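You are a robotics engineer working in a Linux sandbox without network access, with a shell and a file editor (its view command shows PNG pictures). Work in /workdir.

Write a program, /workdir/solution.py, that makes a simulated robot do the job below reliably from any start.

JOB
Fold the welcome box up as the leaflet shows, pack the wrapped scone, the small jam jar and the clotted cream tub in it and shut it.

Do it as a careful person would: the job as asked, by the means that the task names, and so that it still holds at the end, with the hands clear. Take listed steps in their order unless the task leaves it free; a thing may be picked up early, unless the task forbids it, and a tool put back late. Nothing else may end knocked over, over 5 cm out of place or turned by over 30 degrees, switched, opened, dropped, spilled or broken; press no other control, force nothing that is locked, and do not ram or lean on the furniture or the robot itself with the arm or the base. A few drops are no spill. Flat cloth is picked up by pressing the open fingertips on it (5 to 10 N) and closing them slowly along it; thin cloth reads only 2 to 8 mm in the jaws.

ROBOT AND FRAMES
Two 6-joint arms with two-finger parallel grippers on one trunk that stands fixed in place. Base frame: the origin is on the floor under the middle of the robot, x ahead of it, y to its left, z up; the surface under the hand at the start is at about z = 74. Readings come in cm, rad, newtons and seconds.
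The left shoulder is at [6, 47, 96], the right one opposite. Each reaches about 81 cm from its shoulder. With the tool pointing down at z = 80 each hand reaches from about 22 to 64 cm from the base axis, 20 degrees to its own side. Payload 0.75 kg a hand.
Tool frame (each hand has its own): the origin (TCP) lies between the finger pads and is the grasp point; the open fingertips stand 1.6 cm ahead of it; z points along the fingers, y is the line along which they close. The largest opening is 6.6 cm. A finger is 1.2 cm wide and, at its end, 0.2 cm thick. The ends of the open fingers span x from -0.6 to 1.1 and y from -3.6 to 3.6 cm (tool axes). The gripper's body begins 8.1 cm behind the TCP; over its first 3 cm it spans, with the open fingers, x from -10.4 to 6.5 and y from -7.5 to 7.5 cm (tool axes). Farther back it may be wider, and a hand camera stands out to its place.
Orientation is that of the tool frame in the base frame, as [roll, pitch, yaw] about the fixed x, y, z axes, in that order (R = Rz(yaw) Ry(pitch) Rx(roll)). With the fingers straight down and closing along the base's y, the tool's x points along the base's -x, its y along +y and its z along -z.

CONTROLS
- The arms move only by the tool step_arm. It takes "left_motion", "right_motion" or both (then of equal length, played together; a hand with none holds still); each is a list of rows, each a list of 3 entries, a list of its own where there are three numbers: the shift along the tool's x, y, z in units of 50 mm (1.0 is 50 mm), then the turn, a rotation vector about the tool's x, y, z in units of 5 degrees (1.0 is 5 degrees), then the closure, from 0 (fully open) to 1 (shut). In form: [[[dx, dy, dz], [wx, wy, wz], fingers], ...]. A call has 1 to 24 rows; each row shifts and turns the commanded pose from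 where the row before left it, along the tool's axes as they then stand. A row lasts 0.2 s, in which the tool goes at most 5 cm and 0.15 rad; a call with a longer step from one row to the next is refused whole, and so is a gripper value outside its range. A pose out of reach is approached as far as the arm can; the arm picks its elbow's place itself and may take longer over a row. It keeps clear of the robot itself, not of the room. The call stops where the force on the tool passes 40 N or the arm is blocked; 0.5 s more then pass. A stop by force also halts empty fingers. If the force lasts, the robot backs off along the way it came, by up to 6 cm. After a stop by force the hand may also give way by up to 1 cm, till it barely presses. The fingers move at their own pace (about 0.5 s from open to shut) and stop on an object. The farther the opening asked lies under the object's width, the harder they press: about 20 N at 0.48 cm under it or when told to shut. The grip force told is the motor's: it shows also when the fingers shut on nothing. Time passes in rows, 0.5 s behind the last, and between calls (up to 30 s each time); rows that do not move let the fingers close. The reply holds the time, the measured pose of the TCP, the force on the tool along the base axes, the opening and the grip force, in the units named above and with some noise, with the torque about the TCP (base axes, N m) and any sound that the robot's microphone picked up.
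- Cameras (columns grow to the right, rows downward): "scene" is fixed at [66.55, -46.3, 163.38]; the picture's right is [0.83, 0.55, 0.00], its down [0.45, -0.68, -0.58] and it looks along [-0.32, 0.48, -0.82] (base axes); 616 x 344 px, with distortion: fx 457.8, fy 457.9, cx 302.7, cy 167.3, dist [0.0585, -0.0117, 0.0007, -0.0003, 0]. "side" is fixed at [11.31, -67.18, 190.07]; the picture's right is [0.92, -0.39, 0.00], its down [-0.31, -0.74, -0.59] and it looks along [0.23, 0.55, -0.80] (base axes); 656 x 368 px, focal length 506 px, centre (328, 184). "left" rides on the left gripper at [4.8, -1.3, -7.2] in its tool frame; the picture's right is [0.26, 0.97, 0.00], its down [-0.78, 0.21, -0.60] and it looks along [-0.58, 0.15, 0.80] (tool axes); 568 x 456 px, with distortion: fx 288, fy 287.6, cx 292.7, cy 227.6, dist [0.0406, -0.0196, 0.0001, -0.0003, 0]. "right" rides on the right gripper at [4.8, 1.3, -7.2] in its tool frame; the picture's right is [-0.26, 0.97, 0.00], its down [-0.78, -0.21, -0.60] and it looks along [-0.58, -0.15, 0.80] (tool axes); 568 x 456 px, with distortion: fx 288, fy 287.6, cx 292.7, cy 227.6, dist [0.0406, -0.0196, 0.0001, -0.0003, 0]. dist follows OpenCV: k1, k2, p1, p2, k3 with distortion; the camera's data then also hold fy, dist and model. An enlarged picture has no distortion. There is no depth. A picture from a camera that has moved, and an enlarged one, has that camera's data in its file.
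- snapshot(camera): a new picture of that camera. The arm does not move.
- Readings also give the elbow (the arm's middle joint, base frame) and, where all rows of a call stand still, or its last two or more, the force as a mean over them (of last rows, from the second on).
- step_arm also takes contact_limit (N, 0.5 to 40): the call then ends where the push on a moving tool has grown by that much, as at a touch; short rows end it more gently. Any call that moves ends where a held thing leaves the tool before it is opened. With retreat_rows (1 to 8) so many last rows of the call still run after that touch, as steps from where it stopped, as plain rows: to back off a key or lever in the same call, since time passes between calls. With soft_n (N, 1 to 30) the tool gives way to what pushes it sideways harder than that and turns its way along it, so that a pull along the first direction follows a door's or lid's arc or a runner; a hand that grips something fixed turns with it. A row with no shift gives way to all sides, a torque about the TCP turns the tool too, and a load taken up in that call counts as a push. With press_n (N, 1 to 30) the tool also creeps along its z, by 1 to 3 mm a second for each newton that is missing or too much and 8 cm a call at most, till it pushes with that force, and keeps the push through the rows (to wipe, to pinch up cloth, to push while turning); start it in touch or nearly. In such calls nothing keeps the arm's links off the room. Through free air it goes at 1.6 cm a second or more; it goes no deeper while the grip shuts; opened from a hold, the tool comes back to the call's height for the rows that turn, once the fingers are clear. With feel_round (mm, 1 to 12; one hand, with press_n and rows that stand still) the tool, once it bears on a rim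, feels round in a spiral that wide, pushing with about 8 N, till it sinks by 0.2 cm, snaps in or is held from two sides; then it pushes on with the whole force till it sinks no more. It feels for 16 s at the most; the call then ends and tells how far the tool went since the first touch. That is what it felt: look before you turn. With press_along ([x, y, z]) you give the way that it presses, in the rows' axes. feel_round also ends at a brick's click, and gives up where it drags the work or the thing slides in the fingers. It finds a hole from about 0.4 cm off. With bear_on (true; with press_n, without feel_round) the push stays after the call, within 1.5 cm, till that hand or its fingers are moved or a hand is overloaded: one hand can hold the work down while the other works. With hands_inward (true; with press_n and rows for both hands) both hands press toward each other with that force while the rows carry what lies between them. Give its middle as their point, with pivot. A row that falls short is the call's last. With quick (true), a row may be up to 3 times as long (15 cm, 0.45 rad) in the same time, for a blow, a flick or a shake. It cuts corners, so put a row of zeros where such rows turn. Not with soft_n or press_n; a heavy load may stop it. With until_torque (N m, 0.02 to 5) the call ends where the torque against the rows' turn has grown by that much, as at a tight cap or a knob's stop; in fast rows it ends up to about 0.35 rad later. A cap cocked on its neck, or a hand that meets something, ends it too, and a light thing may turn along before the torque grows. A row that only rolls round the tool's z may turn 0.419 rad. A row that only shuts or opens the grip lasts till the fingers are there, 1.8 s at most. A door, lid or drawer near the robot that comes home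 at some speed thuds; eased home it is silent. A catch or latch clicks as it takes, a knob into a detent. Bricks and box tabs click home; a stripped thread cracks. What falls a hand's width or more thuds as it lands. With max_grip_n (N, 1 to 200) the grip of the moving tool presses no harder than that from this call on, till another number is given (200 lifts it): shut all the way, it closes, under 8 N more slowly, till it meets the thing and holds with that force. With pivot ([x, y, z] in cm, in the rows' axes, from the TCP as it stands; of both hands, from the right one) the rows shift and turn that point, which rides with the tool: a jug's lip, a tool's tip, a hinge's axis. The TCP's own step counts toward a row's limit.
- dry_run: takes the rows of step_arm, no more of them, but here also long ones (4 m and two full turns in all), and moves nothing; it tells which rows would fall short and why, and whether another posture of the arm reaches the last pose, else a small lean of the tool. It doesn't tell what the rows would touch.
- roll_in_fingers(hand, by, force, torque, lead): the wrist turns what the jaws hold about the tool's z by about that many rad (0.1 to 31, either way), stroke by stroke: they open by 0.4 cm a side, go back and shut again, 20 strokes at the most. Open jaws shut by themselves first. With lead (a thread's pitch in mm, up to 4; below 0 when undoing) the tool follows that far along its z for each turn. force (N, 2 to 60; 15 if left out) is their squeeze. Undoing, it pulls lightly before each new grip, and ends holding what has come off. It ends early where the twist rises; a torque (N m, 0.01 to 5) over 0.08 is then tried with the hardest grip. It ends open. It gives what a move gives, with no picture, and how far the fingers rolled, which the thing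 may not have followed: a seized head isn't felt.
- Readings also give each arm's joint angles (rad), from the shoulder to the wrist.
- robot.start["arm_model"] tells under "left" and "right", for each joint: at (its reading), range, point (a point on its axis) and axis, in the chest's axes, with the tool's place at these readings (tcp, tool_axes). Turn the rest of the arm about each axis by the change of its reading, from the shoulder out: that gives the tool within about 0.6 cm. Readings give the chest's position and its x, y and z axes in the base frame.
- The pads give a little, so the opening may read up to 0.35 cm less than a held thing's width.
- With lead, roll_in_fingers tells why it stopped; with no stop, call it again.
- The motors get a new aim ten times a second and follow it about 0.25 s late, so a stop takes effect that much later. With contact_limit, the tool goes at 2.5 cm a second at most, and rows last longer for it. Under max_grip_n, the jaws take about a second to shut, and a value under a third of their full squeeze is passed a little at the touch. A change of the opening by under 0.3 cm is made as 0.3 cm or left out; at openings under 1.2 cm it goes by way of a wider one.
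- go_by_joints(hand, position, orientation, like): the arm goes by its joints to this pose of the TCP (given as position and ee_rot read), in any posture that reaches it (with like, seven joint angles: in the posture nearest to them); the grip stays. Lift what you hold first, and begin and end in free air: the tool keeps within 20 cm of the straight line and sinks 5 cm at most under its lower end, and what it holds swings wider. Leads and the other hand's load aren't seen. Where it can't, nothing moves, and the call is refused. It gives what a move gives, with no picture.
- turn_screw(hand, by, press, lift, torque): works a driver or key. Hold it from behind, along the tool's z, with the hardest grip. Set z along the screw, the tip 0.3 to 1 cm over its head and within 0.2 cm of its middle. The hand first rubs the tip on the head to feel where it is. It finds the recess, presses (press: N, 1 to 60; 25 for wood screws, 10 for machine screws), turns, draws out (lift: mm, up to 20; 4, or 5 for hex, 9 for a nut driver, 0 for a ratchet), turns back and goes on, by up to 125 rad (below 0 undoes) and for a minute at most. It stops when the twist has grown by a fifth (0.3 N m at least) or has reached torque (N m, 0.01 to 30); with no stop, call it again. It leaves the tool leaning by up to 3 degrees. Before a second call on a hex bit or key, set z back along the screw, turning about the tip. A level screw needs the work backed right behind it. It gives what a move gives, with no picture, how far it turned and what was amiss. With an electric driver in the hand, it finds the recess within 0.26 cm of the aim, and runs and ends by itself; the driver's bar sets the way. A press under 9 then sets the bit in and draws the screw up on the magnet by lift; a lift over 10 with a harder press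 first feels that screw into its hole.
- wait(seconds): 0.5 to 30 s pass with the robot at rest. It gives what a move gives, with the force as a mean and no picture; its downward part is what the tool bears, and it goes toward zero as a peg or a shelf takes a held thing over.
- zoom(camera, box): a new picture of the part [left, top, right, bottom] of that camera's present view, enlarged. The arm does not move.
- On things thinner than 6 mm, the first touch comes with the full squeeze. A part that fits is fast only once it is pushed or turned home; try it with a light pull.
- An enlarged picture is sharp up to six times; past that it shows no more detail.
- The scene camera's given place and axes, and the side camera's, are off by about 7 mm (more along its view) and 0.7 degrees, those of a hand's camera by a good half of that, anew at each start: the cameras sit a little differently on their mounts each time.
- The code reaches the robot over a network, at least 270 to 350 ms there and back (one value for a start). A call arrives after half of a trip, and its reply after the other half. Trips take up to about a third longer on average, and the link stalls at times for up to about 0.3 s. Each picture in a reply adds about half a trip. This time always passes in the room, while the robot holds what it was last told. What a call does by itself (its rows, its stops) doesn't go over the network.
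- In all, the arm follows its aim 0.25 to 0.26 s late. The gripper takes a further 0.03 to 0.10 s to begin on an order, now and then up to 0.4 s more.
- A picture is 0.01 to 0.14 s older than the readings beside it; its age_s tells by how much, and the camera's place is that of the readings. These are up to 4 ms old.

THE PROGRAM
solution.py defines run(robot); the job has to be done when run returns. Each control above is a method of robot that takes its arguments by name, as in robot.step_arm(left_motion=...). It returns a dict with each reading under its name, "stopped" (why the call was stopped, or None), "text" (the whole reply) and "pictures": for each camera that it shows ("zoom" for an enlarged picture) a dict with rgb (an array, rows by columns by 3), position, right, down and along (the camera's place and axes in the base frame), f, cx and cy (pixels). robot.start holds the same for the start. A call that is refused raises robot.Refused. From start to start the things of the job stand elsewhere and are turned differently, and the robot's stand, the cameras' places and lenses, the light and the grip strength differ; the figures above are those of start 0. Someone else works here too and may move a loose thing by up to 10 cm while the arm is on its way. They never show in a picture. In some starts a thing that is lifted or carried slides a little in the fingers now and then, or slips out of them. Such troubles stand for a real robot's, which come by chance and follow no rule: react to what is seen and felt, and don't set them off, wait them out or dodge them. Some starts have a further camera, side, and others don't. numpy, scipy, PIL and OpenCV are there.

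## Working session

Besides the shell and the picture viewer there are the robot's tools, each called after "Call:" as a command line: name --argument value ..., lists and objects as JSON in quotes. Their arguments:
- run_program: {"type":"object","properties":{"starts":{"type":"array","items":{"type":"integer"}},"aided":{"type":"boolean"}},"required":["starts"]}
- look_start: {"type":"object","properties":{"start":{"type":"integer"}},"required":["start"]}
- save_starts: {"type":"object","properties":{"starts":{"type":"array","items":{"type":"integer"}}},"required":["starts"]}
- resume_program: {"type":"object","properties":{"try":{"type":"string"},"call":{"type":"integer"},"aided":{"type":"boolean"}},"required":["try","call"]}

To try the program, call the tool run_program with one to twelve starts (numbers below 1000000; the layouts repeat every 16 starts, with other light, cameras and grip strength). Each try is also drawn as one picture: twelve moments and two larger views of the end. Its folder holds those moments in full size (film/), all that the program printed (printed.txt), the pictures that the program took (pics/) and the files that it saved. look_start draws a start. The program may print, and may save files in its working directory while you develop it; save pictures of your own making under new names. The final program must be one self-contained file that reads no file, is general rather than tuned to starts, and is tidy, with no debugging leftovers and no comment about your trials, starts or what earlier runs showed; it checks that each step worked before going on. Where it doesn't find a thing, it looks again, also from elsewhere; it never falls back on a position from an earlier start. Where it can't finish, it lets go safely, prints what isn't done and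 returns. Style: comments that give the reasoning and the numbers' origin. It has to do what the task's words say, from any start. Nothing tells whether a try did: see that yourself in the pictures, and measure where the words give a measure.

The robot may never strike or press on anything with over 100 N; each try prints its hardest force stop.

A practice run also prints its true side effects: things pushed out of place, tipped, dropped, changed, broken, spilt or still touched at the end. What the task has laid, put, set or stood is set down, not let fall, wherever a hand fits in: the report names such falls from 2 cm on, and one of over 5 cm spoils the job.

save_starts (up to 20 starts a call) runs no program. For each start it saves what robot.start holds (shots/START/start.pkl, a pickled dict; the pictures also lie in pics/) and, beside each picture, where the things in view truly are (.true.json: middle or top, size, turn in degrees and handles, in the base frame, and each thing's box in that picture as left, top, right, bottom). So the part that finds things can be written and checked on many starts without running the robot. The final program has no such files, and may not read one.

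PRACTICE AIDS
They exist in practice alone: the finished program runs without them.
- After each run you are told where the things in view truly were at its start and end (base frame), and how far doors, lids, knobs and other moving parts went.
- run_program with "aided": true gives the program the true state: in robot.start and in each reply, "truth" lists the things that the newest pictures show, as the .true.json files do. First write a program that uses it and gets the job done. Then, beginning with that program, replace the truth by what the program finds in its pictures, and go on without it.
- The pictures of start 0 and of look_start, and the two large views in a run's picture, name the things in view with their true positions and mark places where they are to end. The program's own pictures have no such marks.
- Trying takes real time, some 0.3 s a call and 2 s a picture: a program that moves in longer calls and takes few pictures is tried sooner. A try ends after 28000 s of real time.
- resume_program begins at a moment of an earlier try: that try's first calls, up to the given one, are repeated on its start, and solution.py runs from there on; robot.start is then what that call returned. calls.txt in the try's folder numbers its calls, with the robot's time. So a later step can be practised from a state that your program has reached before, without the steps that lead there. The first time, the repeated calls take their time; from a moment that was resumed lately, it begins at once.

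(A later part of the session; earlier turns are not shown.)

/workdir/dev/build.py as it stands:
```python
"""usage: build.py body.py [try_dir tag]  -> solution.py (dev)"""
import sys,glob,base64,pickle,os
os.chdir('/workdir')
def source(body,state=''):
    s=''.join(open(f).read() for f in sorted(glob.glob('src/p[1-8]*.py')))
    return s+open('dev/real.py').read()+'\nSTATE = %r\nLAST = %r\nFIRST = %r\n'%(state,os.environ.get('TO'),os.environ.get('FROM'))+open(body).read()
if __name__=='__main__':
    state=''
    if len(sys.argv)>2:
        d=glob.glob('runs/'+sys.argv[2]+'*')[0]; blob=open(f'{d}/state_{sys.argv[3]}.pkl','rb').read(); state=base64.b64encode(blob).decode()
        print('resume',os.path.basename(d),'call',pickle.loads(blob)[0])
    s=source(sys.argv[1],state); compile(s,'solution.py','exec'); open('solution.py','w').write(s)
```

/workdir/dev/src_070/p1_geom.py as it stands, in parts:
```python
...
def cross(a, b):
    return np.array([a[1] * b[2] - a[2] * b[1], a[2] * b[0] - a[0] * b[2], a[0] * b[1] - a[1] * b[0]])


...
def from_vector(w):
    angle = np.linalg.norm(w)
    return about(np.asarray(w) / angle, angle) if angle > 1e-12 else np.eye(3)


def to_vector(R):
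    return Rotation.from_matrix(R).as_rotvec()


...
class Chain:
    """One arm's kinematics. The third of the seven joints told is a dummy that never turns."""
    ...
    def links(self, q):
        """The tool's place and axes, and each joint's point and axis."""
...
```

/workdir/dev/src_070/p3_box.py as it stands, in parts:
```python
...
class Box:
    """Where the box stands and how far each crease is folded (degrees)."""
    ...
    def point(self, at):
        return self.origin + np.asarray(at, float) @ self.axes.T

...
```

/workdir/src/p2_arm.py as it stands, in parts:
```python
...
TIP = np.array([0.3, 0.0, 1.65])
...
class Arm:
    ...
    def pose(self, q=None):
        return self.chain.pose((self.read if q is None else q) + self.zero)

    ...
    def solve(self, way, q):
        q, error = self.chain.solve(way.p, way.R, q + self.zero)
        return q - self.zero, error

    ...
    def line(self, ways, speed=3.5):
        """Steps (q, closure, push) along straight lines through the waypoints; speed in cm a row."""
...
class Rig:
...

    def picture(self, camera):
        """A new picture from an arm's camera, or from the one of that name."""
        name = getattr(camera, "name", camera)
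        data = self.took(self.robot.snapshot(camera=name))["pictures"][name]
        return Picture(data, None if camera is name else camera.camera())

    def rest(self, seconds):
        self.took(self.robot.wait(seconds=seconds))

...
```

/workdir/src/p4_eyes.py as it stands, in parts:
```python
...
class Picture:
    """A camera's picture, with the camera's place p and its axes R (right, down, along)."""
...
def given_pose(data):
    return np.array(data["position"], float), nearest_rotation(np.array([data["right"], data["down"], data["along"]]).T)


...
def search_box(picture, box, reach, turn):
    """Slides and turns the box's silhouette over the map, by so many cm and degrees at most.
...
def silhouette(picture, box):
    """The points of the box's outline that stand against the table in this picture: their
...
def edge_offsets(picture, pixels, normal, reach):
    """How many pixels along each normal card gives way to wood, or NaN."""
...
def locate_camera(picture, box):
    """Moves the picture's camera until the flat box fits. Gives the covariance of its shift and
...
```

Call:
run_program --starts '[5,13]' --aided true

```text
start 5: the program crashed; ended at 1 s after 1 calls; force stops 0; side effects: none; picture: runs/071_start5/film.png
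truly, at the start (base frame, cm): welcome box middle [44.8, 3.0, 74.1], turned -6.0 degrees; wrapped scone middle [61.6, -16.2, 75.5], turned 135.0 degrees; welcome box inside top [44.8, 3.2, 74.3], turned -6.0 degrees; small jam jar middle [44.7, -21.6, 75.6], turned 63.0 degrees; clotted cream tub middle [38.3, -30.2, 75.3], turned -17.0 degrees; welcome box left side middle [33.6, 4.3, 74.1], turned to -0.0 degrees (shut 90.0, open 0.0); welcome box left back ear middle [34.8, 15.0, 74.1], turned to 0.0 degrees (shut 90.0, open 0.0); welcome box back wall middle [46.0, 13.8, 74.1], turned to -0.0 degrees (shut 90.0, open 0.0); welcome box left front ear middle [32.4, -6.4, 74.1], turned to -0.0 degrees (shut 90.0, open 0.0); welcome box front wall middle [43.6, -7.7, 74.1], turned to -0.0 degrees (shut 90.0, open 0.0); welcome box inner wall middle [43.0, -13.6, 74.1], turned to -0.0 degrees (shut 90.0, open 0.0); welcome box left lid wing middle [37.0, 25.5, 74.1], turned to 0.0 degrees (shut 90.0, open 0.0); welcome box wall top middle [43.3, -10.7, 74.1], turned to -0.0 degrees (shut 90.0, open 0.0); welcome box lid middle [47.2, 24.0, 74.1], turned to 0.0 degrees (shut 90.0, open 0.0); welcome box right side middle [56.1, 1.8, 74.1], turned to -0.0 degrees (shut 90.0, open 0.0); welcome box right back ear middle [57.2, 12.5, 74.1], turned to 0.0 degrees (shut 90.0, open 0.0)
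truly, at the end (base frame, cm): welcome box middle [44.8, 3.0, 74.1], turned -6.0 degrees; wrapped scone middle [61.6, -16.2, 75.5], turned 135.0 degrees; welcome box inside top [44.8, 3.2, 74.3], turned -6.0 degrees; small jam jar middle [44.7, -21.6, 75.6], turned 63.0 degrees; clotted cream tub middle [38.3, -30.2, 75.3], turned -17.0 degrees; welcome box left side middle [33.6, 4.3, 74.1], turned to -0.0 degrees (shut 90.0, open 0.0); welcome box left back ear middle [34.8, 15.0, 74.1], turned to 0.0 degrees (shut 90.0, open 0.0); welcome box back wall middle [46.0, 13.8, 74.1], turned to -0.0 degrees (shut 90.0, open 0.0); welcome box left front ear middle [32.4, -6.4, 74.1], turned to -0.0 degrees (shut 90.0, open 0.0); welcome box front wall middle [43.6, -7.7, 74.1], turned to -0.0 degrees (shut 90.0, open 0.0); welcome box inner wall middle [43.0, -13.6, 74.1], turned to -0.0 degrees (shut 90.0, open 0.0); welcome box left lid wing middle [37.0, 25.5, 74.1], turned to 0.0 degrees (shut 90.0, open 0.0); welcome box wall top middle [43.3, -10.7, 74.1], turned to -0.0 degrees (shut 90.0, open 0.0); welcome box lid middle [47.2, 24.0, 74.1], turned to 0.0 degrees (shut 90.0, open 0.0); welcome box right side middle [56.1, 1.8, 74.1], turned to -0.0 degrees (shut 90.0, open 0.0); welcome box right back ear middle [57.2, 12.5, 74.1], turned to 0.0 degrees (shut 90.0, open 0.0)
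truly, parts that move: welcome box left side turns from 90 (shut) to 0 (open) degrees: -0 at the start, -0 to -0 on the way, -0 at the end; welcome box left back ear turns from 90 (shut) to 0 (open) degrees: 0 at the start, 0 to 0 on the way, 0 at the end; welcome box back wall turns from 90 (shut) to 0 (open) degrees: -0 at the start, -0 to -0 on the way, -0 at the end; welcome box left front ear turns from 90 (shut) to 0 (open) degrees: -0 at the start, -0 to -0 on the way, -0 at the end; welcome box front wall turns from 90 (shut) to 0 (open) degrees: -0 at the start, -0 to -0 on the way, -0 at the end; welcome box inner wall turns from 90 (shut) to 0 (open) degrees: -0 at the start, -0 to -0 on the way, -0 at the end; welcome box left lid wing turns from 90 (shut) to 0 (open) degrees: 0 at the start, 0 to 0 on the way, 0 at the end; welcome box wall top turns from 90 (shut) to 0 (open) degrees: -0 at the start, -0 to -0 on the way, -0 at the end
Traceback (most recent call last):
  File "solution.py", line 1263, in run
    box, score = search_box(rig.picture('scene'), Box(38, 15, 0), 22, 44)
                            ~~~~~~~~~~~^^^^^^^^^
  File "solution.py", line 312, in picture
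    data = self.took(self.robot.snapshot(camera=name))["pictures"][name]
           ~~~~~~~~~^^^^^^^^^^^^^^^^^^^^^^^^^^^^^^^^^^
  File "solution.py", line 261, in took
    q = np.array(reply[arm.name + "_joint angles"])[Chain.USED]
                 ~~~~~^^^^^^^^^^^^^^^^^^^^^^^^^^^^
KeyError: 'left_joint angles'

start 13: the program crashed; ended at 1 s after 1 calls; force stops 0; side effects: none; picture: runs/071_start13/film.png
truly, at the start (base frame, cm): welcome box middle [36.5, 9.6, 74.1], turned 8.0 degrees; wrapped scone middle [56.1, -11.2, 75.5], turned 140.0 degrees; welcome box inside top [36.5, 9.8, 74.3], turned 8.0 degrees; small jam jar middle [37.9, -16.4, 75.6], turned 19.0 degrees; clotted cream tub middle [36.8, -26.2, 75.3], turned -172.0 degrees; welcome box left side middle [25.3, 8.0, 74.1], turned to -0.0 degrees (shut 90.0, open 0.0); welcome box front wall middle [38.1, -1.1, 74.1], turned to -0.0 degrees (shut 90.0, open 0.0); welcome box back wall middle [34.9, 20.3, 74.1], turned to -0.0 degrees (shut 90.0, open 0.0); welcome box wall top middle [38.5, -4.0, 74.1], turned to -0.0 degrees (shut 90.0, open 0.0); welcome box left front ear middle [26.9, -2.7, 74.1], turned to -0.0 degrees (shut 90.0, open 0.0); welcome box right side middle [47.7, 11.3, 74.1], turned to -0.0 degrees (shut 90.0, open 0.0); welcome box left back ear middle [23.7, 18.6, 74.1], turned to 0.0 degrees (shut 90.0, open 0.0); welcome box inner wall middle [38.9, -7.0, 74.1], turned to -0.0 degrees (shut 90.0, open 0.0); welcome box right front ear middle [49.2, 0.6, 74.1], turned to -0.0 degrees (shut 90.0, open 0.0); welcome box right back ear middle [46.1, 21.9, 74.1], turned to 0.0 degrees (shut 90.0, open 0.0); welcome box lid middle [33.4, 30.5,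 74.1], turned to 0.0 degrees (shut 90.0, open 0.0)
truly, at the end (base frame, cm): welcome box middle [36.5, 9.6, 74.1], turned 8.0 degrees; wrapped scone middle [56.1, -11.2, 75.5], turned 140.0 degrees; welcome box inside top [36.5, 9.8, 74.3], turned 8.0 degrees; small jam jar middle [37.9, -16.4, 75.6], turned 19.0 degrees; clotted cream tub middle [36.8, -26.2, 75.3], turned -172.0 degrees; welcome box left side middle [25.3, 8.0, 74.1], turned to -0.0 degrees (shut 90.0, open 0.0); welcome box front wall middle [38.1, -1.1, 74.1], turned to -0.0 degrees (shut 90.0, open 0.0); welcome box back wall middle [34.9, 20.3, 74.1], turned to -0.0 degrees (shut 90.0, open 0.0); welcome box wall top middle [38.5, -4.0, 74.1], turned to -0.0 degrees (shut 90.0, open 0.0); welcome box left front ear middle [26.9, -2.7, 74.1], turned to -0.0 degrees (shut 90.0, open 0.0); welcome box right side middle [47.7, 11.3, 74.1], turned to -0.0 degrees (shut 90.0, open 0.0); welcome box left back ear middle [23.7, 18.6, 74.1], turned to 0.0 degrees (shut 90.0, open 0.0); welcome box inner wall middle [38.9, -7.0, 74.1], turned to -0.0 degrees (shut 90.0, open 0.0); welcome box right front ear middle [49.2, 0.6, 74.1], turned to -0.0 degrees (shut 90.0, open 0.0); welcome box right back ear middle [46.1, 21.9, 74.1], turned to 0.0 degrees (shut 90.0, open 0.0); welcome box lid middle [33.4, 30.5, 74.1], turned to 0.0 degrees (shut 90.0, open 0.0)
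truly, parts that move: welcome box left side turns from 90 (shut) to 0 (open) degrees: -0 at the start, -0 to -0 on the way, -0 at the end; welcome box front wall turns from 90 (shut) to 0 (open) degrees: -0 at the start, -0 to -0 on the way, -0 at the end; welcome box back wall turns from 90 (shut) to 0 (open) degrees: -0 at the start, -0 to -0 on the way, -0 at the end; welcome box wall top turns from 90 (shut) to 0 (open) degrees: -0 at the start, -0 to -0 on the way, -0 at the end; welcome box left front ear turns from 90 (shut) to 0 (open) degrees: -0 at the start, -0 to -0 on the way, -0 at the end; welcome box right side turns from 90 (shut) to 0 (open) degrees: -0 at the start, -0 to -0 on the way, -0 at the end; welcome box left back ear turns from 90 (shut) to 0 (open) degrees: 0 at the start, 0 to 0 on the way, 0 at the end; welcome box inner wall turns from 90 (shut) to 0 (open) degrees: -0 at the start, -0 to -0 on the way, -0 at the end
Traceback (most recent call last):
  File "solution.py", line 1263, in run
    box, score = search_box(rig.picture('scene'), Box(38, 15, 0), 22, 44)
                            ~~~~~~~~~~~^^^^^^^^^
  File "solution.py", line 312, in picture
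    data = self.took(self.robot.snapshot(camera=name))["pictures"][name]
           ~~~~~~~~~^^^^^^^^^^^^^^^^^^^^^^^^^^^^^^^^^^
  File "solution.py", line 261, in took
    q = np.array(reply[arm.name + "_joint angles"])[Chain.USED]
                 ~~~~~^^^^^^^^^^^^^^^^^^^^^^^^^^^^
KeyError: 'left_joint angles'
```

```bash
cd /workdir; python3 - <<'EOF'
s=open('src/p2_arm.py').read()
old=s[s.index('    def picture(self, camera):'):s.index('    def rest(self, seconds):')]
new='''    def picture(self, arm=None):
        """A new picture from an arm's camera or from the scene camera."""
        name = arm.name if arm else "scene"
        data = self.robot.snapshot(camera=name)["pictures"][name]
        if arm is None:
            return Picture(data)
        # The picture comes without readings, but the camera's told place gives them.
        eye, camera = given_pose(data)
        R = camera @ arm.mount[1].T
        arm.read = arm.chain.solve(eye - R @ arm.mount[0], R, arm.read)[0]
        return Picture(data, arm.camera())

'''
open('src/p2_arm.py','w').write(s.replace(old,new))
EOF
sed -i "s/rig.picture('scene')/rig.picture()/" dev/b_cal.py; python3 dev/build.py dev/b_cal.py; sed -n 1,60p dev/lsim.py
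```

```text
"""my own rough model of the scene, for designing the motions"""
import mujoco, pickle, numpy as np, cv2, collections
def hull_pts(x0,x1,y0,y1,z0,z1): return [(x,y,z) for x in(x0,x1) for y in(y0,y1) for z in(z0,z1)]
FINGER=[(x,y,1.65) for x in(-.2,.8) for y in(0,.18)]+[(x,y,-3.7) for x in(-2.0,2.6) for y in(.37,2.6)]+[(x,y,-7.5) for x in(-2.5,3.1) for y in(.6,2.6)]
PARTS=dict(rail=hull_pts(-2,2.15,-7.5,7.5,-10,-7.6),body=hull_pts(-3.7,3.1,-2.2,2.2,-21,-8.1),d405=hull_pts(-11.2,-6.9,-2.2,2.2,-14,-9.3)+hull_pts(-3,-2.9,-2,2,-14,-11),cam=hull_pts(2,6.4,-2.3,2.3,-9.2,-7))
def V(P): return ' '.join('%.6f'%(c/100) for p in P for c in p)
def v3(p,s=100): return ' '.join('%.7f'%(c/s) for c in p)
class Refused(Exception): pass
class Sim:
    def __init__(s,G,box,items=(),seed=0,mu=0.8,mub=0.5,k=0.3,keep=0.623,err=0.0,leaflet=54,latch=True):
        s.G=G; s.Refused=Refused; rng=s.rng=np.random.default_rng(seed); s.keep=keep; s.latch=latch
        st=pickle.load(open('/workdir/shots/5/start.pkl','rb')); s.start={k:v for k,v in st.items() if k!='pictures'}
        s.arms={n:G['Arm'](n,s.start) for n in('left','right')}
        A=[];B=[];act=[];eq=[];ex=[];s.verts={}
        def mesh(name,P,attr=''):
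            A.append(f'<mesh name="{name}" vertex="{V(P)}"/>'); s.verts[name]=np.array(P,float); return f'<geom name="{name}" type="mesh" mesh="{name}" {attr}/>'
        s.zero={}
        for n,a in s.arms.items():
            c=a.chain; x=''; s.zero[n]=rng.normal(0,1,6)*np.array([.002,.002,.002,.003,.003,.004])*err
            for j in range(6):
                kp=G['STIFFNESS'][j]/100
                x+=f'<body name="{n}{j}" gravcomp="1"><inertial pos="{v3(c.points[min(j+1,5)])}" mass="0.15" diaginertia=".001 .001 .001"/><joint name="{n}{j}" pos="{v3(c.points[j])}" axis="{v3(c.axes[j],1)}" ref="{c.q0[j]}" damping="{kp*.07}" armature="{kp*.002}" frictionloss="{kp*G["FRICTION"][j]*(1+.07*err*rng.normal())}" solimpfriction=".999 .999 .001" solreffriction=".004 1"/>'
                act.append(f'<position name="{n}{j}" joint="{n}{j}" kp="{kp}"/>')
            from scipy.spatial.transform import Rotation as Ro
            q=Ro.from_matrix(c.R0).as_quat()[[3,0,1,2]]; at=f'contype="2" conaffinity="7" mass="0.005" friction="{mu} .005 .0005" condim="4" priority="1"'
            x+=f'<body name="{n}tool" gravcomp="1" pos="{v3(c.p0)}" quat="{v3(q,1)}">'+''.join(mesh(f'{n} {k}',P,at) for k,P in PARTS.items())
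            for f in(1,-1):
                x+=f'<body gravcomp="1"><joint name="{n}f{f}" type="slide" axis="0 {f} 0" range="0 .033" armature=".3" damping="40"/>'+mesh(f'{n} finger{f}',[(a_,f*b,c_) for a_,b,c_ in FINGER],at.replace('0.005','0.03',1))
                x+=''.join(f'<geom name="{n} tip{f} {i}" type="sphere" size=".0007" pos="{v3((a_,f*.06,c_))}" {at}/>' for i,(a_,c_) in enumerate(((-.14,1.57),(.74,1.57),(.3,1.1))))+'</body>'
            x+='</body>'*7; B.append(x)
            eq.append(f'<joint joint1="{n}f1" joint2="{n}f-1" solref=".004 1" solimp=".99 .99 .001"/>')
            act.append(f'<position name="{n}g" joint="{n}f1" kp="16000" forcerange="-40 40"/>')
        s.k={}
        def panel(name):
            par,out,cr,d=G['PANELS'][name]; P=np.array(out,float); L=1
            if par:
                t=np.array([d[1],-d[0]]); dist=(P-cr)@np.array(d); near=P[dist<.01]@t; L=np.ptp(near)
                if 'side' in name: P[dist<.01]+=np.array(d)*.15
            area=abs(cv2.contourArea(P.astype(np.float32))); x=f'<body name="{name}"'
            if par:
                s.k[name]=kk=k*L/15.6
                x+=f'><joint name="{name}" pos="{v3((*cr,G["AXIS_Z"]))}" axis="{d[1]} {-d[0]} 0" stiffness="{kk}" damping="{kk*.01}" armature="3e-5" frictionloss="{kk*.02}" range="-1.5 {2.5 if "side" in name else 3.0}" solimpfriction=".99 .99 .001"/>'
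            else: x+=f' pos="{v3((*box[:2],74.011))}" euler="0 0 {np.radians(box[2])}"><freejoint name="base"/>'
            x+=mesh(name,[(a,b,z) for a,b in P for z in(-.01,.29)],f'mass="{area*4.5e-5}" contype="16" conaffinity="30" friction="{mub} .002 .0001"')
            x+=''.join(f'<geom name="{name} tip{i}" type="sphere" size=".0015" pos="{v3((a,b,.14))}" mass="1e-6" contype="0" conaffinity="32" friction="{mub} .002 .0001"/>' for i,(a,b) in enumerate(P-.1*np.sign(P-P.mean(0))))
            return x+''.join(panel(c) for c in G['PANELS'] if G['PANELS'][c][0]==name)+'</body>'
        B.append(panel('base'))
        for a,b in [('front','inner')]+[(f'{n} {e} ear',w) for n in('near','far') for e in('front','back') for w in()]: ex.append(f'<exclude body1="{a}" body2="{b}"/>')
        for nm,(x,y,r,h,m) in dict(items).items():
            B.append(f'<body name="{nm}" pos="{v3((x,y,74+h/2))}"><freejoint/><geom name="{nm}" type="cylinder" size="{r/100} {h/200}" mass="{m}" contype="4" conaffinity="7" friction=".6"/></body>')
            s.verts[nm]=np.array([(r*np.cos(a),r*np.sin(a),z) for a in np.arange(12)*np.pi/6 for z in(-h/2,h/2)])
        W=mesh('platform',hull_pts(-10,16.5,-60,60,80,83.3),'contype="1" conaffinity="6"')+mesh('chest',hull_pts(-10,10,-15,15,83.3,110),'contype="1" conaffinity="6"')+mesh('leaflet',[(leaflet,y,74) for y in(-8,45)]+[(leaflet+9.5,y,100.5) for y in(-8,45)]+[(leaflet+19,y,74) for y in(-8,45)],'contype="1" conaffinity="6"')
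        xml=f'''<mujoco><compiler angle="radian" inertiafromgeom="auto" boundmass="1e-5" boundinertia="1e-9"/><option timestep="0.002" integrator="implicitfast" cone="elliptic" impratio="10" noslip_iterations="0"><flag multiccd="enable"/></option>
<default><geom solref=".005 1" solimp=".97 .995 .001"/></default><asset>{"".join(A)}</asset><worldbody><geom name="table" type="plane" size="2 2 .1" pos="0 0 .74" contype="33" conaffinity="6" friction=".5"/>{W}{"".join(B)}</worldbody>
<contact>{"".join(ex)}</contact><equality>{"".join(eq)}<joint name="l1" joint1="front" polycoef="1.5708 0 0 0 0" active="false"/><joint name="l2" joint1="top" polycoef="1.5708 0 0 0 0" active="false"/><joint name="l3" joint1="inner" polycoef="1.5708 0 0 0 0" active="false"/></equality><actuator>{"".join(act)}</actuator></mujoco>'''
        m=s.m=mujoco.MjModel.from_xml_string(xml); d=s.d=mujoco.MjData(m)
            nm=m.geom(g).name
            if nm.startswith('left'): m.geom_contype[g]=2; m.geom_conaffinity[g]=5|8|16
            if nm.startswith('right'): m.geom_contype[g]=8; m.geom_conaffinity[g]=5|2|16
```

Call:
run_program --starts '[5]' --aided true

```text
start 5: the program ran to its end; ended at 183 s after 89 calls; force stops 0; side effects: none; picture: runs/072_start5/film.png
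truly, at the start (base frame, cm): welcome box middle [44.8, 3.0, 74.1], turned -6.0 degrees; wrapped scone middle [61.6, -16.2, 75.5], turned 135.0 degrees; welcome box inside top [44.8, 3.2, 74.3], turned -6.0 degrees; small jam jar middle [44.7, -21.6, 75.6], turned 63.0 degrees; clotted cream tub middle [38.3, -30.2, 75.3], turned -17.0 degrees; welcome box left side middle [33.6, 4.3, 74.1], turned to -0.0 degrees (shut 90.0, open 0.0); welcome box left back ear middle [34.8, 15.0, 74.1], turned to 0.0 degrees (shut 90.0, open 0.0); welcome box back wall middle [46.0, 13.8, 74.1], turned to -0.0 degrees (shut 90.0, open 0.0); welcome box left front ear middle [32.4, -6.4, 74.1], turned to -0.0 degrees (shut 90.0, open 0.0); welcome box front wall middle [43.6, -7.7, 74.1], turned to -0.0 degrees (shut 90.0, open 0.0); welcome box inner wall middle [43.0, -13.6, 74.1], turned to -0.0 degrees (shut 90.0, open 0.0); welcome box left lid wing middle [37.0, 25.5, 74.1], turned to 0.0 degrees (shut 90.0, open 0.0); welcome box wall top middle [43.3, -10.7, 74.1], turned to -0.0 degrees (shut 90.0, open 0.0); welcome box lid middle [47.2, 24.0, 74.1], turned to 0.0 degrees (shut 90.0, open 0.0); welcome box right side middle [56.1, 1.8, 74.1], turned to -0.0 degrees (shut 90.0, open 0.0); welcome box right back ear middle [57.2, 12.5, 74.1], turned to 0.0 degrees (shut 90.0, open 0.0)
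truly, at the end (base frame, cm): welcome box middle [44.9, 3.1, 74.2], turned -6.0 degrees; wrapped scone middle [61.6, -16.2, 75.5], turned 135.0 degrees; welcome box inside top [44.9, 3.2, 74.3], turned -6.0 degrees; small jam jar middle [44.7, -21.6, 75.6], turned 63.0 degrees; clotted cream tub middle [38.3, -30.2, 75.3], turned -17.0 degrees; welcome box left lid wing middle [37.1, 25.5, 74.2], turned to 0.0 degrees (shut 90.0, open 0.0); welcome box lid flap middle [48.3, 33.8, 74.1], turned to 0.0 degrees (shut 90.0, open 0.0); welcome box lid middle [47.2, 24.1, 74.2], turned to -0.0 degrees (shut 90.0, open 0.0); welcome box left back ear middle [34.9, 15.0, 74.2], turned to 0.0 degrees (shut 90.0, open 0.0); welcome box inner wall middle [43.1, -13.6, 74.2], turned to -0.0 degrees (shut 90.0, open 0.0); welcome box back wall middle [46.1, 13.8, 74.2], turned to 0.0 degrees (shut 90.0, open 0.0); welcome box wall top middle [43.4, -10.7, 74.2], turned to -0.0 degrees (shut 90.0, open 0.0); welcome box right lid wing middle [57.5, 23.3, 74.2], turned to 0.0 degrees (shut 90.0, open 0.0); welcome box front wall middle [43.7, -7.7, 74.2], turned to 0.0 degrees (shut 90.0, open 0.0); welcome box left front ear middle [32.5, -6.4, 74.2], turned to 0.0 degrees (shut 90.0, open 0.0); welcome box left side middle [33.7, 4.3, 74.2], turned to 0.0 degrees (shut 90.0, open 0.0)
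truly, parts that move: welcome box left side turns from 90 (shut) to 0 (open) degrees: -0 at the start, -0 to -0 on the way, 0 at the end; welcome box left back ear turns from 90 (shut) to 0 (open) degrees: 0 at the start, 0 to 0 on the way, 0 at the end; welcome box back wall turns from 90 (shut) to 0 (open) degrees: -0 at the start, -0 to -0 on the way, 0 at the end; welcome box left front ear turns from 90 (shut) to 0 (open) degrees: -0 at the start, -0 to -0 on the way, 0 at the end; welcome box front wall turns from 90 (shut) to 0 (open) degrees: -0 at the start, -0 to -0 on the way, 0 at the end; welcome box inner wall turns from 90 (shut) to 0 (open) degrees: -0 at the start, -0 to -0 on the way, -0 at the end; welcome box left lid wing turns from 90 (shut) to 0 (open) degrees: 0 at the start, 0 to 0 on the way, 0 at the end; welcome box wall top turns from 90 (shut) to 0 (open) degrees: -0 at the start, -0 to -0 on the way, -0 at the end
0.60 0.42 0.55 0.52 0.49 0.43x 0.35 0.53 0.61 0.45 0.29 0.58 0.43 0.79 0.36 0.34 0.32 0.44 
mis [0.5 1.1 0.9 1.4 1.5 1.7 0.6 0.7 1.  1.3 1.4 0.8 1.7 2.6 1.1 0.8 0.8] box [-0.48 -0.13 -0.76]
[ 1.11  0.38  0.33 -1.88 -0.77 -0.94] [-0.16 -0.22  0.63] [-0.4  -0.04  0.04]
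[-0.92 -0.21  0.51  1.71  1.47 -4.33] [-0.16 -0.06  0.64] [-0.17 -0.48 -0.03]
left [-0.37 -0.37 -0.43 -0.36]
right [ 9.   -0.04  9.   -0.06]
```

```bash
cd /workdir; cat > /tmp/c1.py <<'EOF'
import pickle,sys,glob
exec(''.join(open(f).read() for f in sorted(glob.glob('src/p[1-4]*.py'))))
np.set_printoptions(precision=2,suppress=True,linewidth=200)
d=glob.glob('runs/'+sys.argv[1]+'*')[0]
views,(bo,by),(to,ty),model,mounts=pickle.load(open(d+'/views.pkl','rb')); touches=pickle.load(open(d+'/touches.pkl','rb'))
ch={n:Chain(model[n],np.array([0,0,96.])) for n in('left','right')}; M=dict(zip(ch,mounts))
def grav(c,q):
    p,R,pts,axs=c.links(q)
    coms=[(1,0.8,(pts[1]+pts[2])/2),(2,0.4,(pts[2]+pts[3])/2),(3,0.4,(pts[3]+pts[4])/2),(5,1.0,p+R@np.array([-1.0,0,-11]))]
    t=np.zeros(6)
    for k,m,cc in coms:
        for j in range(k+1): t[j]+=np.cross(cc-pts[j],[0,0,-9.81*m])@axs[j]/100
    return t
G=[grav(ch[v[0]],v[1]) for v in views]
play=np.diag([0.03]*3+[0.0017]*3)**2; W=[np.linalg.inv(np.linalg.cholesky(v[3]+play)) for v in views]
for fix,comp,scale in ((0,0,0),(1,0,0),(0,1,0),(0,0,1),(0,1,1),(1,1,1)):
    prior=np.r_[[.03,.03,.2] if fix else [5,5,5],np.tile([.02,.02,.02,.04,.04,.06]+[.3]*3+[.005]*3,2),np.full(6,.02 if comp else 1e-6),.02 if scale else 1e-6]
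    def f(x,raw=0):
        b=Box(*(np.r_[to[:2],ty]+x[:3])); E=[];RAW=[]
        for (n,q,(p,R),C),w,g in zip(views,W,G):
            v=x[3:15] if n=='left' else x[15:27]
            tp,tR=ch[n].pose(q+v[:6]+x[27:33]*g); at=tp+tR@(M[n][0]+v[6:9]); ax=tR@from_vector(v[9:])@M[n][1]
            e=np.r_[b.point(p*(1+x[33]))-at,to_vector(b.axes@R@ax.T)]; E.append(w@e)
            RAW.append(np.r_[e[:3]+np.cross(e[3:],tp-at),np.degrees(e[3:])])
        return (np.array(E),np.array(RAW)) if raw else np.r_[np.ravel(E),x/prior]
    r=least_squares(f,np.zeros(34),x_scale=prior); x=r.x; E,RAW=f(x,1)
    print('fix,comp,scale',fix,comp,scale,'cost %.0f'%(2*r.cost),'box',x[:3],'rms',RAW.std(0),'comp',np.degrees(x[27:33]),'scale %.4f'%x[33])
    for n,v in(('left',x[3:15]),('right',x[15:27])):
        z=[]
        for m,q in touches:
            if m==n:
                p,R=ch[n].pose(q+v[:6]+x[27:33]*grav(ch[n],q)); z.append((p+R@TIP)[2]-.5*abs(R[2,0])-74.3)
        print('    ',np.degrees(v[:6]),v[6:9],np.degrees(v[9:]),np.array(z))
EOF
python3 /tmp/c1.py 072
```

```text
fix,comp,scale 0 0 0 cost 186 box [-0.48 -0.13 -0.76] rms [0.26 0.41 0.27 0.12 0.23 0.12] comp [-0.  0.  0.  0.  0. -0.] scale 0.0000
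     [ 1.11  0.38  0.33 -1.88 -0.77 -0.94] [-0.16 -0.22  0.63] [-0.4  -0.04  0.03] [-0.37 -0.37 -0.42 -0.36]
     [-0.92 -0.22  0.51  1.71  1.47 -4.33] [-0.16 -0.06  0.64] [-0.17 -0.48 -0.03] [-0.04 -0.05]
fix,comp,scale 1 0 0 cost 265 box [-0.12 -0.02 -0.64] rms [0.24 0.45 0.29 0.13 0.21 0.11] comp [ 0. -0.  0. -0.  0.  0.] scale 0.0000
     [ 0.8   0.63 -0.07 -1.92 -0.66 -1.11] [-0.19 -0.19  0.64] [-0.4  -0.03  0.03] [-0.42 -0.41 -0.47 -0.4 ]
     [-1.09  0.25 -0.18  1.64  1.62 -4.55] [-0.23 -0.1   0.62] [-0.16 -0.44 -0.03] [-0.16 -0.17]
fix,comp,scale 0 1 0 cost 166 box [-0.53 -0.14 -0.76] rms [0.26 0.4  0.27 0.13 0.23 0.12] comp [-0.    0.01  0.25  0.1  -0.33 -0.62] scale 0.0000
     [ 1.16  0.2  -0.65 -1.9  -0.76 -0.87] [-0.15 -0.24  0.67] [-0.37 -0.06  0.03] [-0.28 -0.23 -0.39 -0.33]
     [-0.91 -0.4  -0.41  1.75  1.43 -4.33] [-0.16 -0.06  0.65] [-0.18 -0.48 -0.03] [-0.01 -0.04]
fix,comp,scale 0 0 1 cost 142 box [-0.29 -0.12 -0.76] rms [0.25 0.37 0.25 0.13 0.2  0.12] comp [ 0.  0.  0. -0. -0. -0.] scale 0.0095
     [ 0.95  0.54  0.05 -1.95 -0.66 -1.07] [ 0.01 -0.24  0.37] [-0.38 -0.02  0.03] [-0.39 -0.39 -0.44 -0.37]
     [-1.08 -0.2   0.4   1.69  1.56 -4.47] [-0.07 -0.07  0.43] [-0.2  -0.44 -0.03] [-0.01 -0.02]
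fix,comp,scale 0 1 1 cost 132 box [-0.34 -0.14 -0.77] rms [0.25 0.36 0.25 0.11 0.21 0.12] comp [ 0.    0.02  0.08 -0.04 -0.36 -0.35] scale 0.0100
     [ 1.    0.34 -0.22 -1.97 -0.69 -1.01] [ 0.03 -0.24  0.35] [-0.37 -0.03  0.03] [-0.4  -0.37 -0.49 -0.41]
     [-1.05 -0.42  0.2   1.7   1.5  -4.44] [-0.06 -0.07  0.4 ] [-0.2  -0.44 -0.03] [-0.04 -0.05]
fix,comp,scale 1 1 1 cost 165 box [-0.04 -0.02 -0.62] rms [0.23 0.38 0.26 0.12 0.22 0.11] comp [-0.   -0.01  0.06 -0.24 -0.39 -0.01] scale 0.0126
     [ 0.71  0.8  -0.43 -1.99 -0.62 -1.15] [ 0.07 -0.24  0.24] [-0.39  0.01  0.03] [-0.43 -0.42 -0.5  -0.41]
     [-1.19  0.26 -0.33  1.62  1.65 -4.69] [-0.08 -0.11  0.28] [-0.21 -0.39 -0.03] [-0.12 -0.12]
```

```bash
cd /workdir; cat > /tmp/c2.py <<'EOF'
import pickle,sys,glob,json
from PIL import Image
exec(''.join(open(f).read() for f in sorted(glob.glob('src/p[1-4]*.py'))))
np.set_printoptions(precision=2,suppress=True,linewidth=200)
d=glob.glob('runs/'+sys.argv[1]+'*')[0]
views,(bo,by),(to,ty),model,mounts=pickle.load(open(d+'/views.pkl','rb'))
box=Box(*to[:2],ty); tiles=[]; acc=[]
for f in sorted(glob.glob(d+'/pics/*.png')):
    if 'scene' in f or 'side' in f or '/000' in f: continue
    data=json.load(open(f[:-4]+'.json')); data['rgb']=np.array(Image.open(f).convert('RGB'))
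    pic=Picture(data); seen,sc=search_box(pic,box,5,10); C=locate_camera(pic,seen)
    pan,at,px,nr=silhouette(pic,seen); e=edge_offsets(pic,px,nr,3); img=np.ascontiguousarray(data['rgb'])
    for p,n,v in zip(px,nr,e):
        if np.isnan(v): cv2.circle(img,tuple(np.round(p).astype(int)),1,(255,0,0),-1)
        else: cv2.line(img,tuple(np.round(p).astype(int)),tuple(np.round(p+n*v*15).astype(int)),(0,255,0),1)
    print(f[-14:],len(e),np.isfinite(e).sum(),'mean %.2f sd %.2f'%(np.nanmean(e),np.nanstd(e)), '' if C is None else np.sqrt(np.diag(C))*[1,1,1,57,57,57])
    tiles.append(img)
while len(tiles)%3: tiles.append(tiles[0]*0)
for k in range(0,len(tiles),9): Image.fromarray(np.vstack([np.hstack(tiles[i:i+3]) for i in range(k,min(len(tiles),k+9),3)])).save('/tmp/o%d.png'%(k//9))
EOF
python3 /tmp/c2.py 072
```

```text
s/007_left.png 269 209 mean 0.47 sd 0.68 [0.06 0.04 0.02 0.06 0.09 0.03]
s/009_left.png 150 149 mean 0.35 sd 0.60 [0.09 0.09 0.06 0.08 0.13 0.1 ]
s/012_left.png 267 237 mean 0.38 sd 0.33 [0.06 0.04 0.04 0.05 0.1  0.03]
s/014_left.png 237 171 mean 0.42 sd 0.58 [0.07 0.04 0.03 0.05 0.11 0.03]
s/017_left.png 281 278 mean 0.67 sd 0.27 [0.05 0.03 0.04 0.04 0.08 0.03]
s/021_left.png 176 175 mean 0.85 sd 0.35 [0.06 0.04 0.09 0.09 0.11 0.04]
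s/025_left.png 136 135 mean 0.18 sd 0.52 [0.05 0.03 0.04 0.07 0.12 0.03]
s/028_left.png 217 171 mean 0.36 sd 0.20 [0.07 0.06 0.08 0.07 0.13 0.04]
s/030_left.png 276 222 mean 0.59 sd 0.56 [0.09 0.05 0.06 0.05 0.15 0.03]
/036_right.png 195 164 mean 0.38 sd 0.64 [0.08 0.07 0.06 0.11 0.12 0.05]
/039_right.png 123 96 mean 0.49 sd 0.92 [0.07 0.04 0.1  0.17 0.21 0.07]
/041_right.png 282 255 mean 0.36 sd 0.57 [0.06 0.04 0.07 0.04 0.09 0.03]
/044_right.png 164 133 mean 0.68 sd 0.67 [0.15 0.09 0.07 0.13 0.25 0.06]
/047_right.png 279 259 mean 0.39 sd 0.64 [0.05 0.03 0.04 0.04 0.08 0.03]
/051_right.png 161 105 mean 0.16 sd 0.84 [0.39 0.16 0.63 0.48 0.23 0.35]
/055_right.png 142 134 mean 0.20 sd 0.27 [0.06 0.02 0.04 0.06 0.11 0.05]
/058_right.png 108 96 mean 0.50 sd 0.91 [0.13 0.05 0.12 0.18 0.3  0.1 ]
/060_right.png 164 154 mean 0.29 sd 0.45 [0.15 0.07 0.14 0.09 0.29 0.08]
```

View /tmp/o0.png

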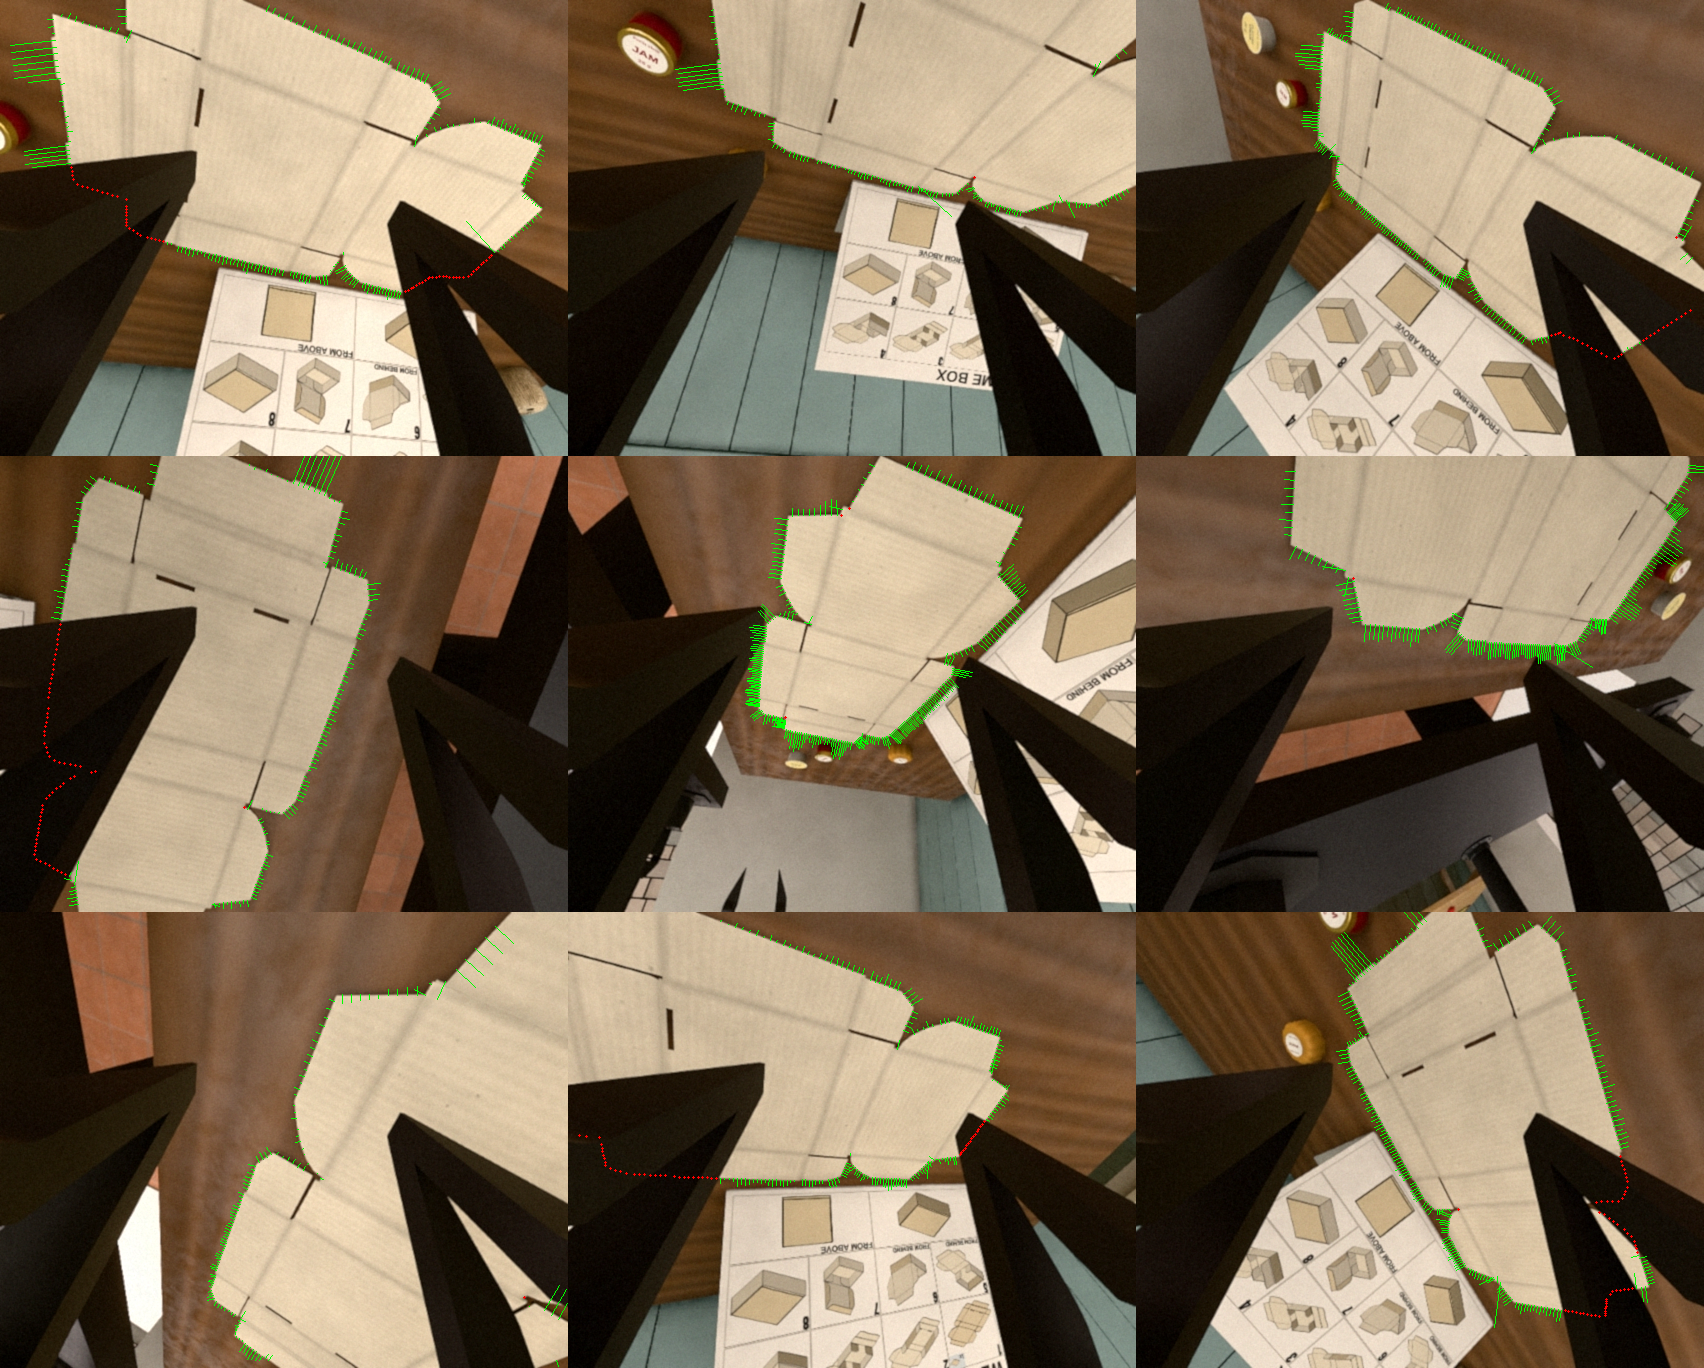

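```bash
cd /workdir; cat dev/an_tips2.py; sed -n 1,35p dev/an_tips.py | cut -c1-220
```

```text
import pickle,sys,numpy as np,json,glob
exec(open('dev/kin.py').read()); exec(open('dev/cam.py').read())
from scipy.optimize import least_squares
sys.path.insert(0,'dev'); from mont import mont
np.set_printoptions(precision=3,suppress=True,linewidth=170)
MOUNT={('13','left'):([-0.1,-0.12,0.47],[0.36,0.43,0.05]),('13','right'):([0.22,0.01,-0.18],[-0.37,-0.04,0.04]),('5','left'):([-0.15,-0.22,0.69],[-0.28,-0.06,0.04]),('5','right'):([-0.27,-0.07,0.52],[-0.24,-0.22,-0.05])}
for st in ('13','5'):
    D=pickle.load(open(f'runs/006_start{st}/out.pkl','rb'))
    for h in ('left','right'):
        ch=Chain(D['model'][h],np.array([0,0,96.])); L=[d for d in D['out'] if d['name']==h]
        mx=np.max([d['pic']['rgb'][...,1] for d in L],0).astype(np.float32); mx=np.percentile([d['pic']['rgb'][...,1] for d in L],80,axis=0).astype(np.float32)
        ps=[]
        for d in L:
            p,R=ch.fk(np.array(d['r'][h+'_joint angles'])[J6]); c=Cam(d['pic']); ps.append(R.T@(c.p-p))
        c.R=rotv(np.radians(MOUNT[st,h][1]))@R.T@c.R; c.p=np.mean(ps,0)+MOUNT[st,h][0]
        print(st,h,np.mean(ps,0),L[0]['r'][h+'_width'])
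        for sg in (-1,1):
            a=c.project([0.2,sg*3.3,1.6]); inside=c.project([0.3,sg*3.55,0.3]); x0,y0=int(a[0])-70,int(a[1])-60
            sub=cv2.resize(mx[y0:y0+140,x0:x0+140],None,fx=4,fy=4,interpolation=cv2.INTER_LINEAR)
            m=(sub<105).astype(np.uint8); n,l=cv2.connectedComponents(m); k=l[int(inside[1]-y0)*4,int(inside[0]-x0)*4]
            cs=max(cv2.findContours((l==k).astype(np.uint8),cv2.RETR_EXTERNAL,cv2.CHAIN_APPROX_NONE)[0],key=len)[:,0]
            P=(cv2.approxPolyDP(cs,5,True)[:,0]+0.5)/4-0.5+[x0,y0]
            r=c.rays(P); Z=c.p+r*((1.65-c.p[2])/r[:,2])[:,None]
            print('   ',sg,' '.join('(%.2f,%.2f)'%tuple(z[:2]) for z in Z))
import pickle,sys,numpy as np,json,glob
exec(open('dev/kin.py').read()); exec(open('dev/cam.py').read())
from scipy.optimize import least_squares
sys.path.insert(0,'dev'); from mont import mont
np.set_printoptions(precision=3,suppress=True,linewidth=170)
def toolcam(pic,p,R):
    c=Cam(pic); c.p=R.T@(c.p-p); c.R=R.T@c.R; return c
def corners(c):
    """pixel corners of both finger silhouettes"""
    g=cv2.GaussianBlur(c.rgb.astype(np.float32).max(2),(0,0),0.6); out=[]
    for sg in (-1,1):
        a=c.project([0.2,sg*3.3,1.6]); inside=c.project([0.3,sg*3.55,0.3]); outside=c.project([0.3,sg*2.0,2.2])
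        gi=np.median(g[int(inside[1])-3:int(inside[1])+4,int(inside[0])-3:int(inside[0])+4]); go=np.median(g[int(outside[1])-6:int(outside[1])+7,int(outside[0])-6:int(outside[0])+7])
        x0,y0=int(a[0])-70,int(a[1])-60; sub=cv2.resize(g[y0:y0+140,x0:x0+140],None,fx=4,fy=4,interpolation=cv2.INTER_LINEAR)
        m=(sub<(gi+go)/2).astype(np.uint8); n,l=cv2.connectedComponents(m); k=l[int(inside[1]-y0)*4,int(inside[0]-x0)*4]
        cs=cv2.findContours((l==k).astype(np.uint8),cv2.RETR_EXTERNAL,cv2.CHAIN_APPROX_NONE)[0][0][:,0]
        P=(cv2.approxPolyDP(cs,5,True)[:,0]+0.5)/4-0.5+[x0,y0]
        out.append((P,go-gi))
    return out
rows=[]
for s in range(16):
    d=pickle.load(open(f'shots/{s}/start.pkl','rb'))
    for h in ('left','right'):
        c=toolcam(d['pictures'][h],np.array(d[h+'_position']),rpy(d[h+'_ee_rot']))
        if s<2: print(h,c.p,c.R.T.ravel(),c.fx,c.cx,c.cy,c.rgb.shape)
        for sg,(P,con) in zip((-1,1),corners(c)):
            if con<40: continue
            r=c.rays(P); X=c.p+r*((sg*3.3-c.p[1])/r[:,1])[:,None]; Z=c.p+r*((1.65-c.p[2])/r[:,2])[:,None]
            near=np.linalg.norm(Z-[0.2,sg*3.3,1.65],axis=1)<1.2
            if near.sum()==2:
                o=np.argsort(-Z[near][:,0]); rows.append((h,sg,Z[near][o],X[near][o]))
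for h in('left','right'):
  for sg in(-1,1):
    Z=np.array([r[2] for r in rows if r[0]==h and r[1]==sg]); 
    if len(Z): print(h,sg,len(Z),np.mean(Z,0)[:,:2].ravel(),'sd',np.std(Z,0)[:,:2].ravel())
```

```bash
cd /workdir; python3 dev/an_tips2.py 2>&1 | cut -c1-200; python3 dev/an_tips.py | tail -4
```

```text
13 left [ 4.846 -1.278 -7.323] 6.59
    -1 (0.91,-3.31) (0.92,-3.45) (0.20,-5.42) (-3.84,-5.69) (-3.54,-4.51) (-0.09,-3.30)
    1 (0.85,3.20) (-0.18,3.23) (-3.48,5.49) (-2.92,7.54) (-2.15,6.70) (-2.83,7.86) (-2.80,7.98) (0.16,6.04)
13 right [ 4.823  1.281 -7.259] 6.59
    -1 (0.83,-3.15) (0.80,-3.49) (0.00,-6.38) (-2.91,-8.25) (-3.03,-7.85) (-2.22,-6.54) (-3.14,-7.47) (-3.73,-5.43) (-0.19,-3.19)
    1 (0.88,3.27) (-0.10,3.24) (-3.77,4.47) (-4.12,5.76) (0.05,5.51)
5 left [ 4.799 -1.285 -7.331] 6.6
    -1 (0.69,-3.43) (0.64,-3.71) (-0.03,-5.37) (-3.71,-5.63) (-3.41,-4.46) (-0.31,-3.41)
    1 (0.66,3.28) (-0.14,3.26) (-0.39,3.33) (-3.49,5.52) (-2.96,7.50) (-2.57,7.13) (-2.90,7.71) (-2.82,8.01) (-0.04,6.14) (0.67,3.46)
5 right [ 4.844  1.283 -7.25 ] 6.6
    -1 (0.71,-3.17) (0.70,-3.46) (-0.02,-6.18) (-2.69,-7.94) (-2.83,-7.47) (-2.46,-6.87) (-2.89,-7.26) (-3.43,-5.31) (-0.25,-3.19)
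    1 (0.73,3.38) (-0.28,3.36) (-3.40,4.51) (-3.69,5.61) (0.05,5.31) (0.73,3.51)
right [ 4.824  1.285 -7.257] [-0.256  0.967 -0.001 -0.775 -0.205 -0.597 -0.577 -0.152  0.802] 288.0 292.7 227.6 (456, 568, 3)
left -1 1 [ 0.937 -3.444 -0.042 -3.41 ] sd [0. 0. 0. 0.]
right -1 5 [ 0.824 -3.604 -0.209 -3.611] sd [0.245 0.413 0.23  0.404]
right 1 4 [1.011 3.483 0.008 3.306] sd [0.223 0.148 0.256 0.241]
```

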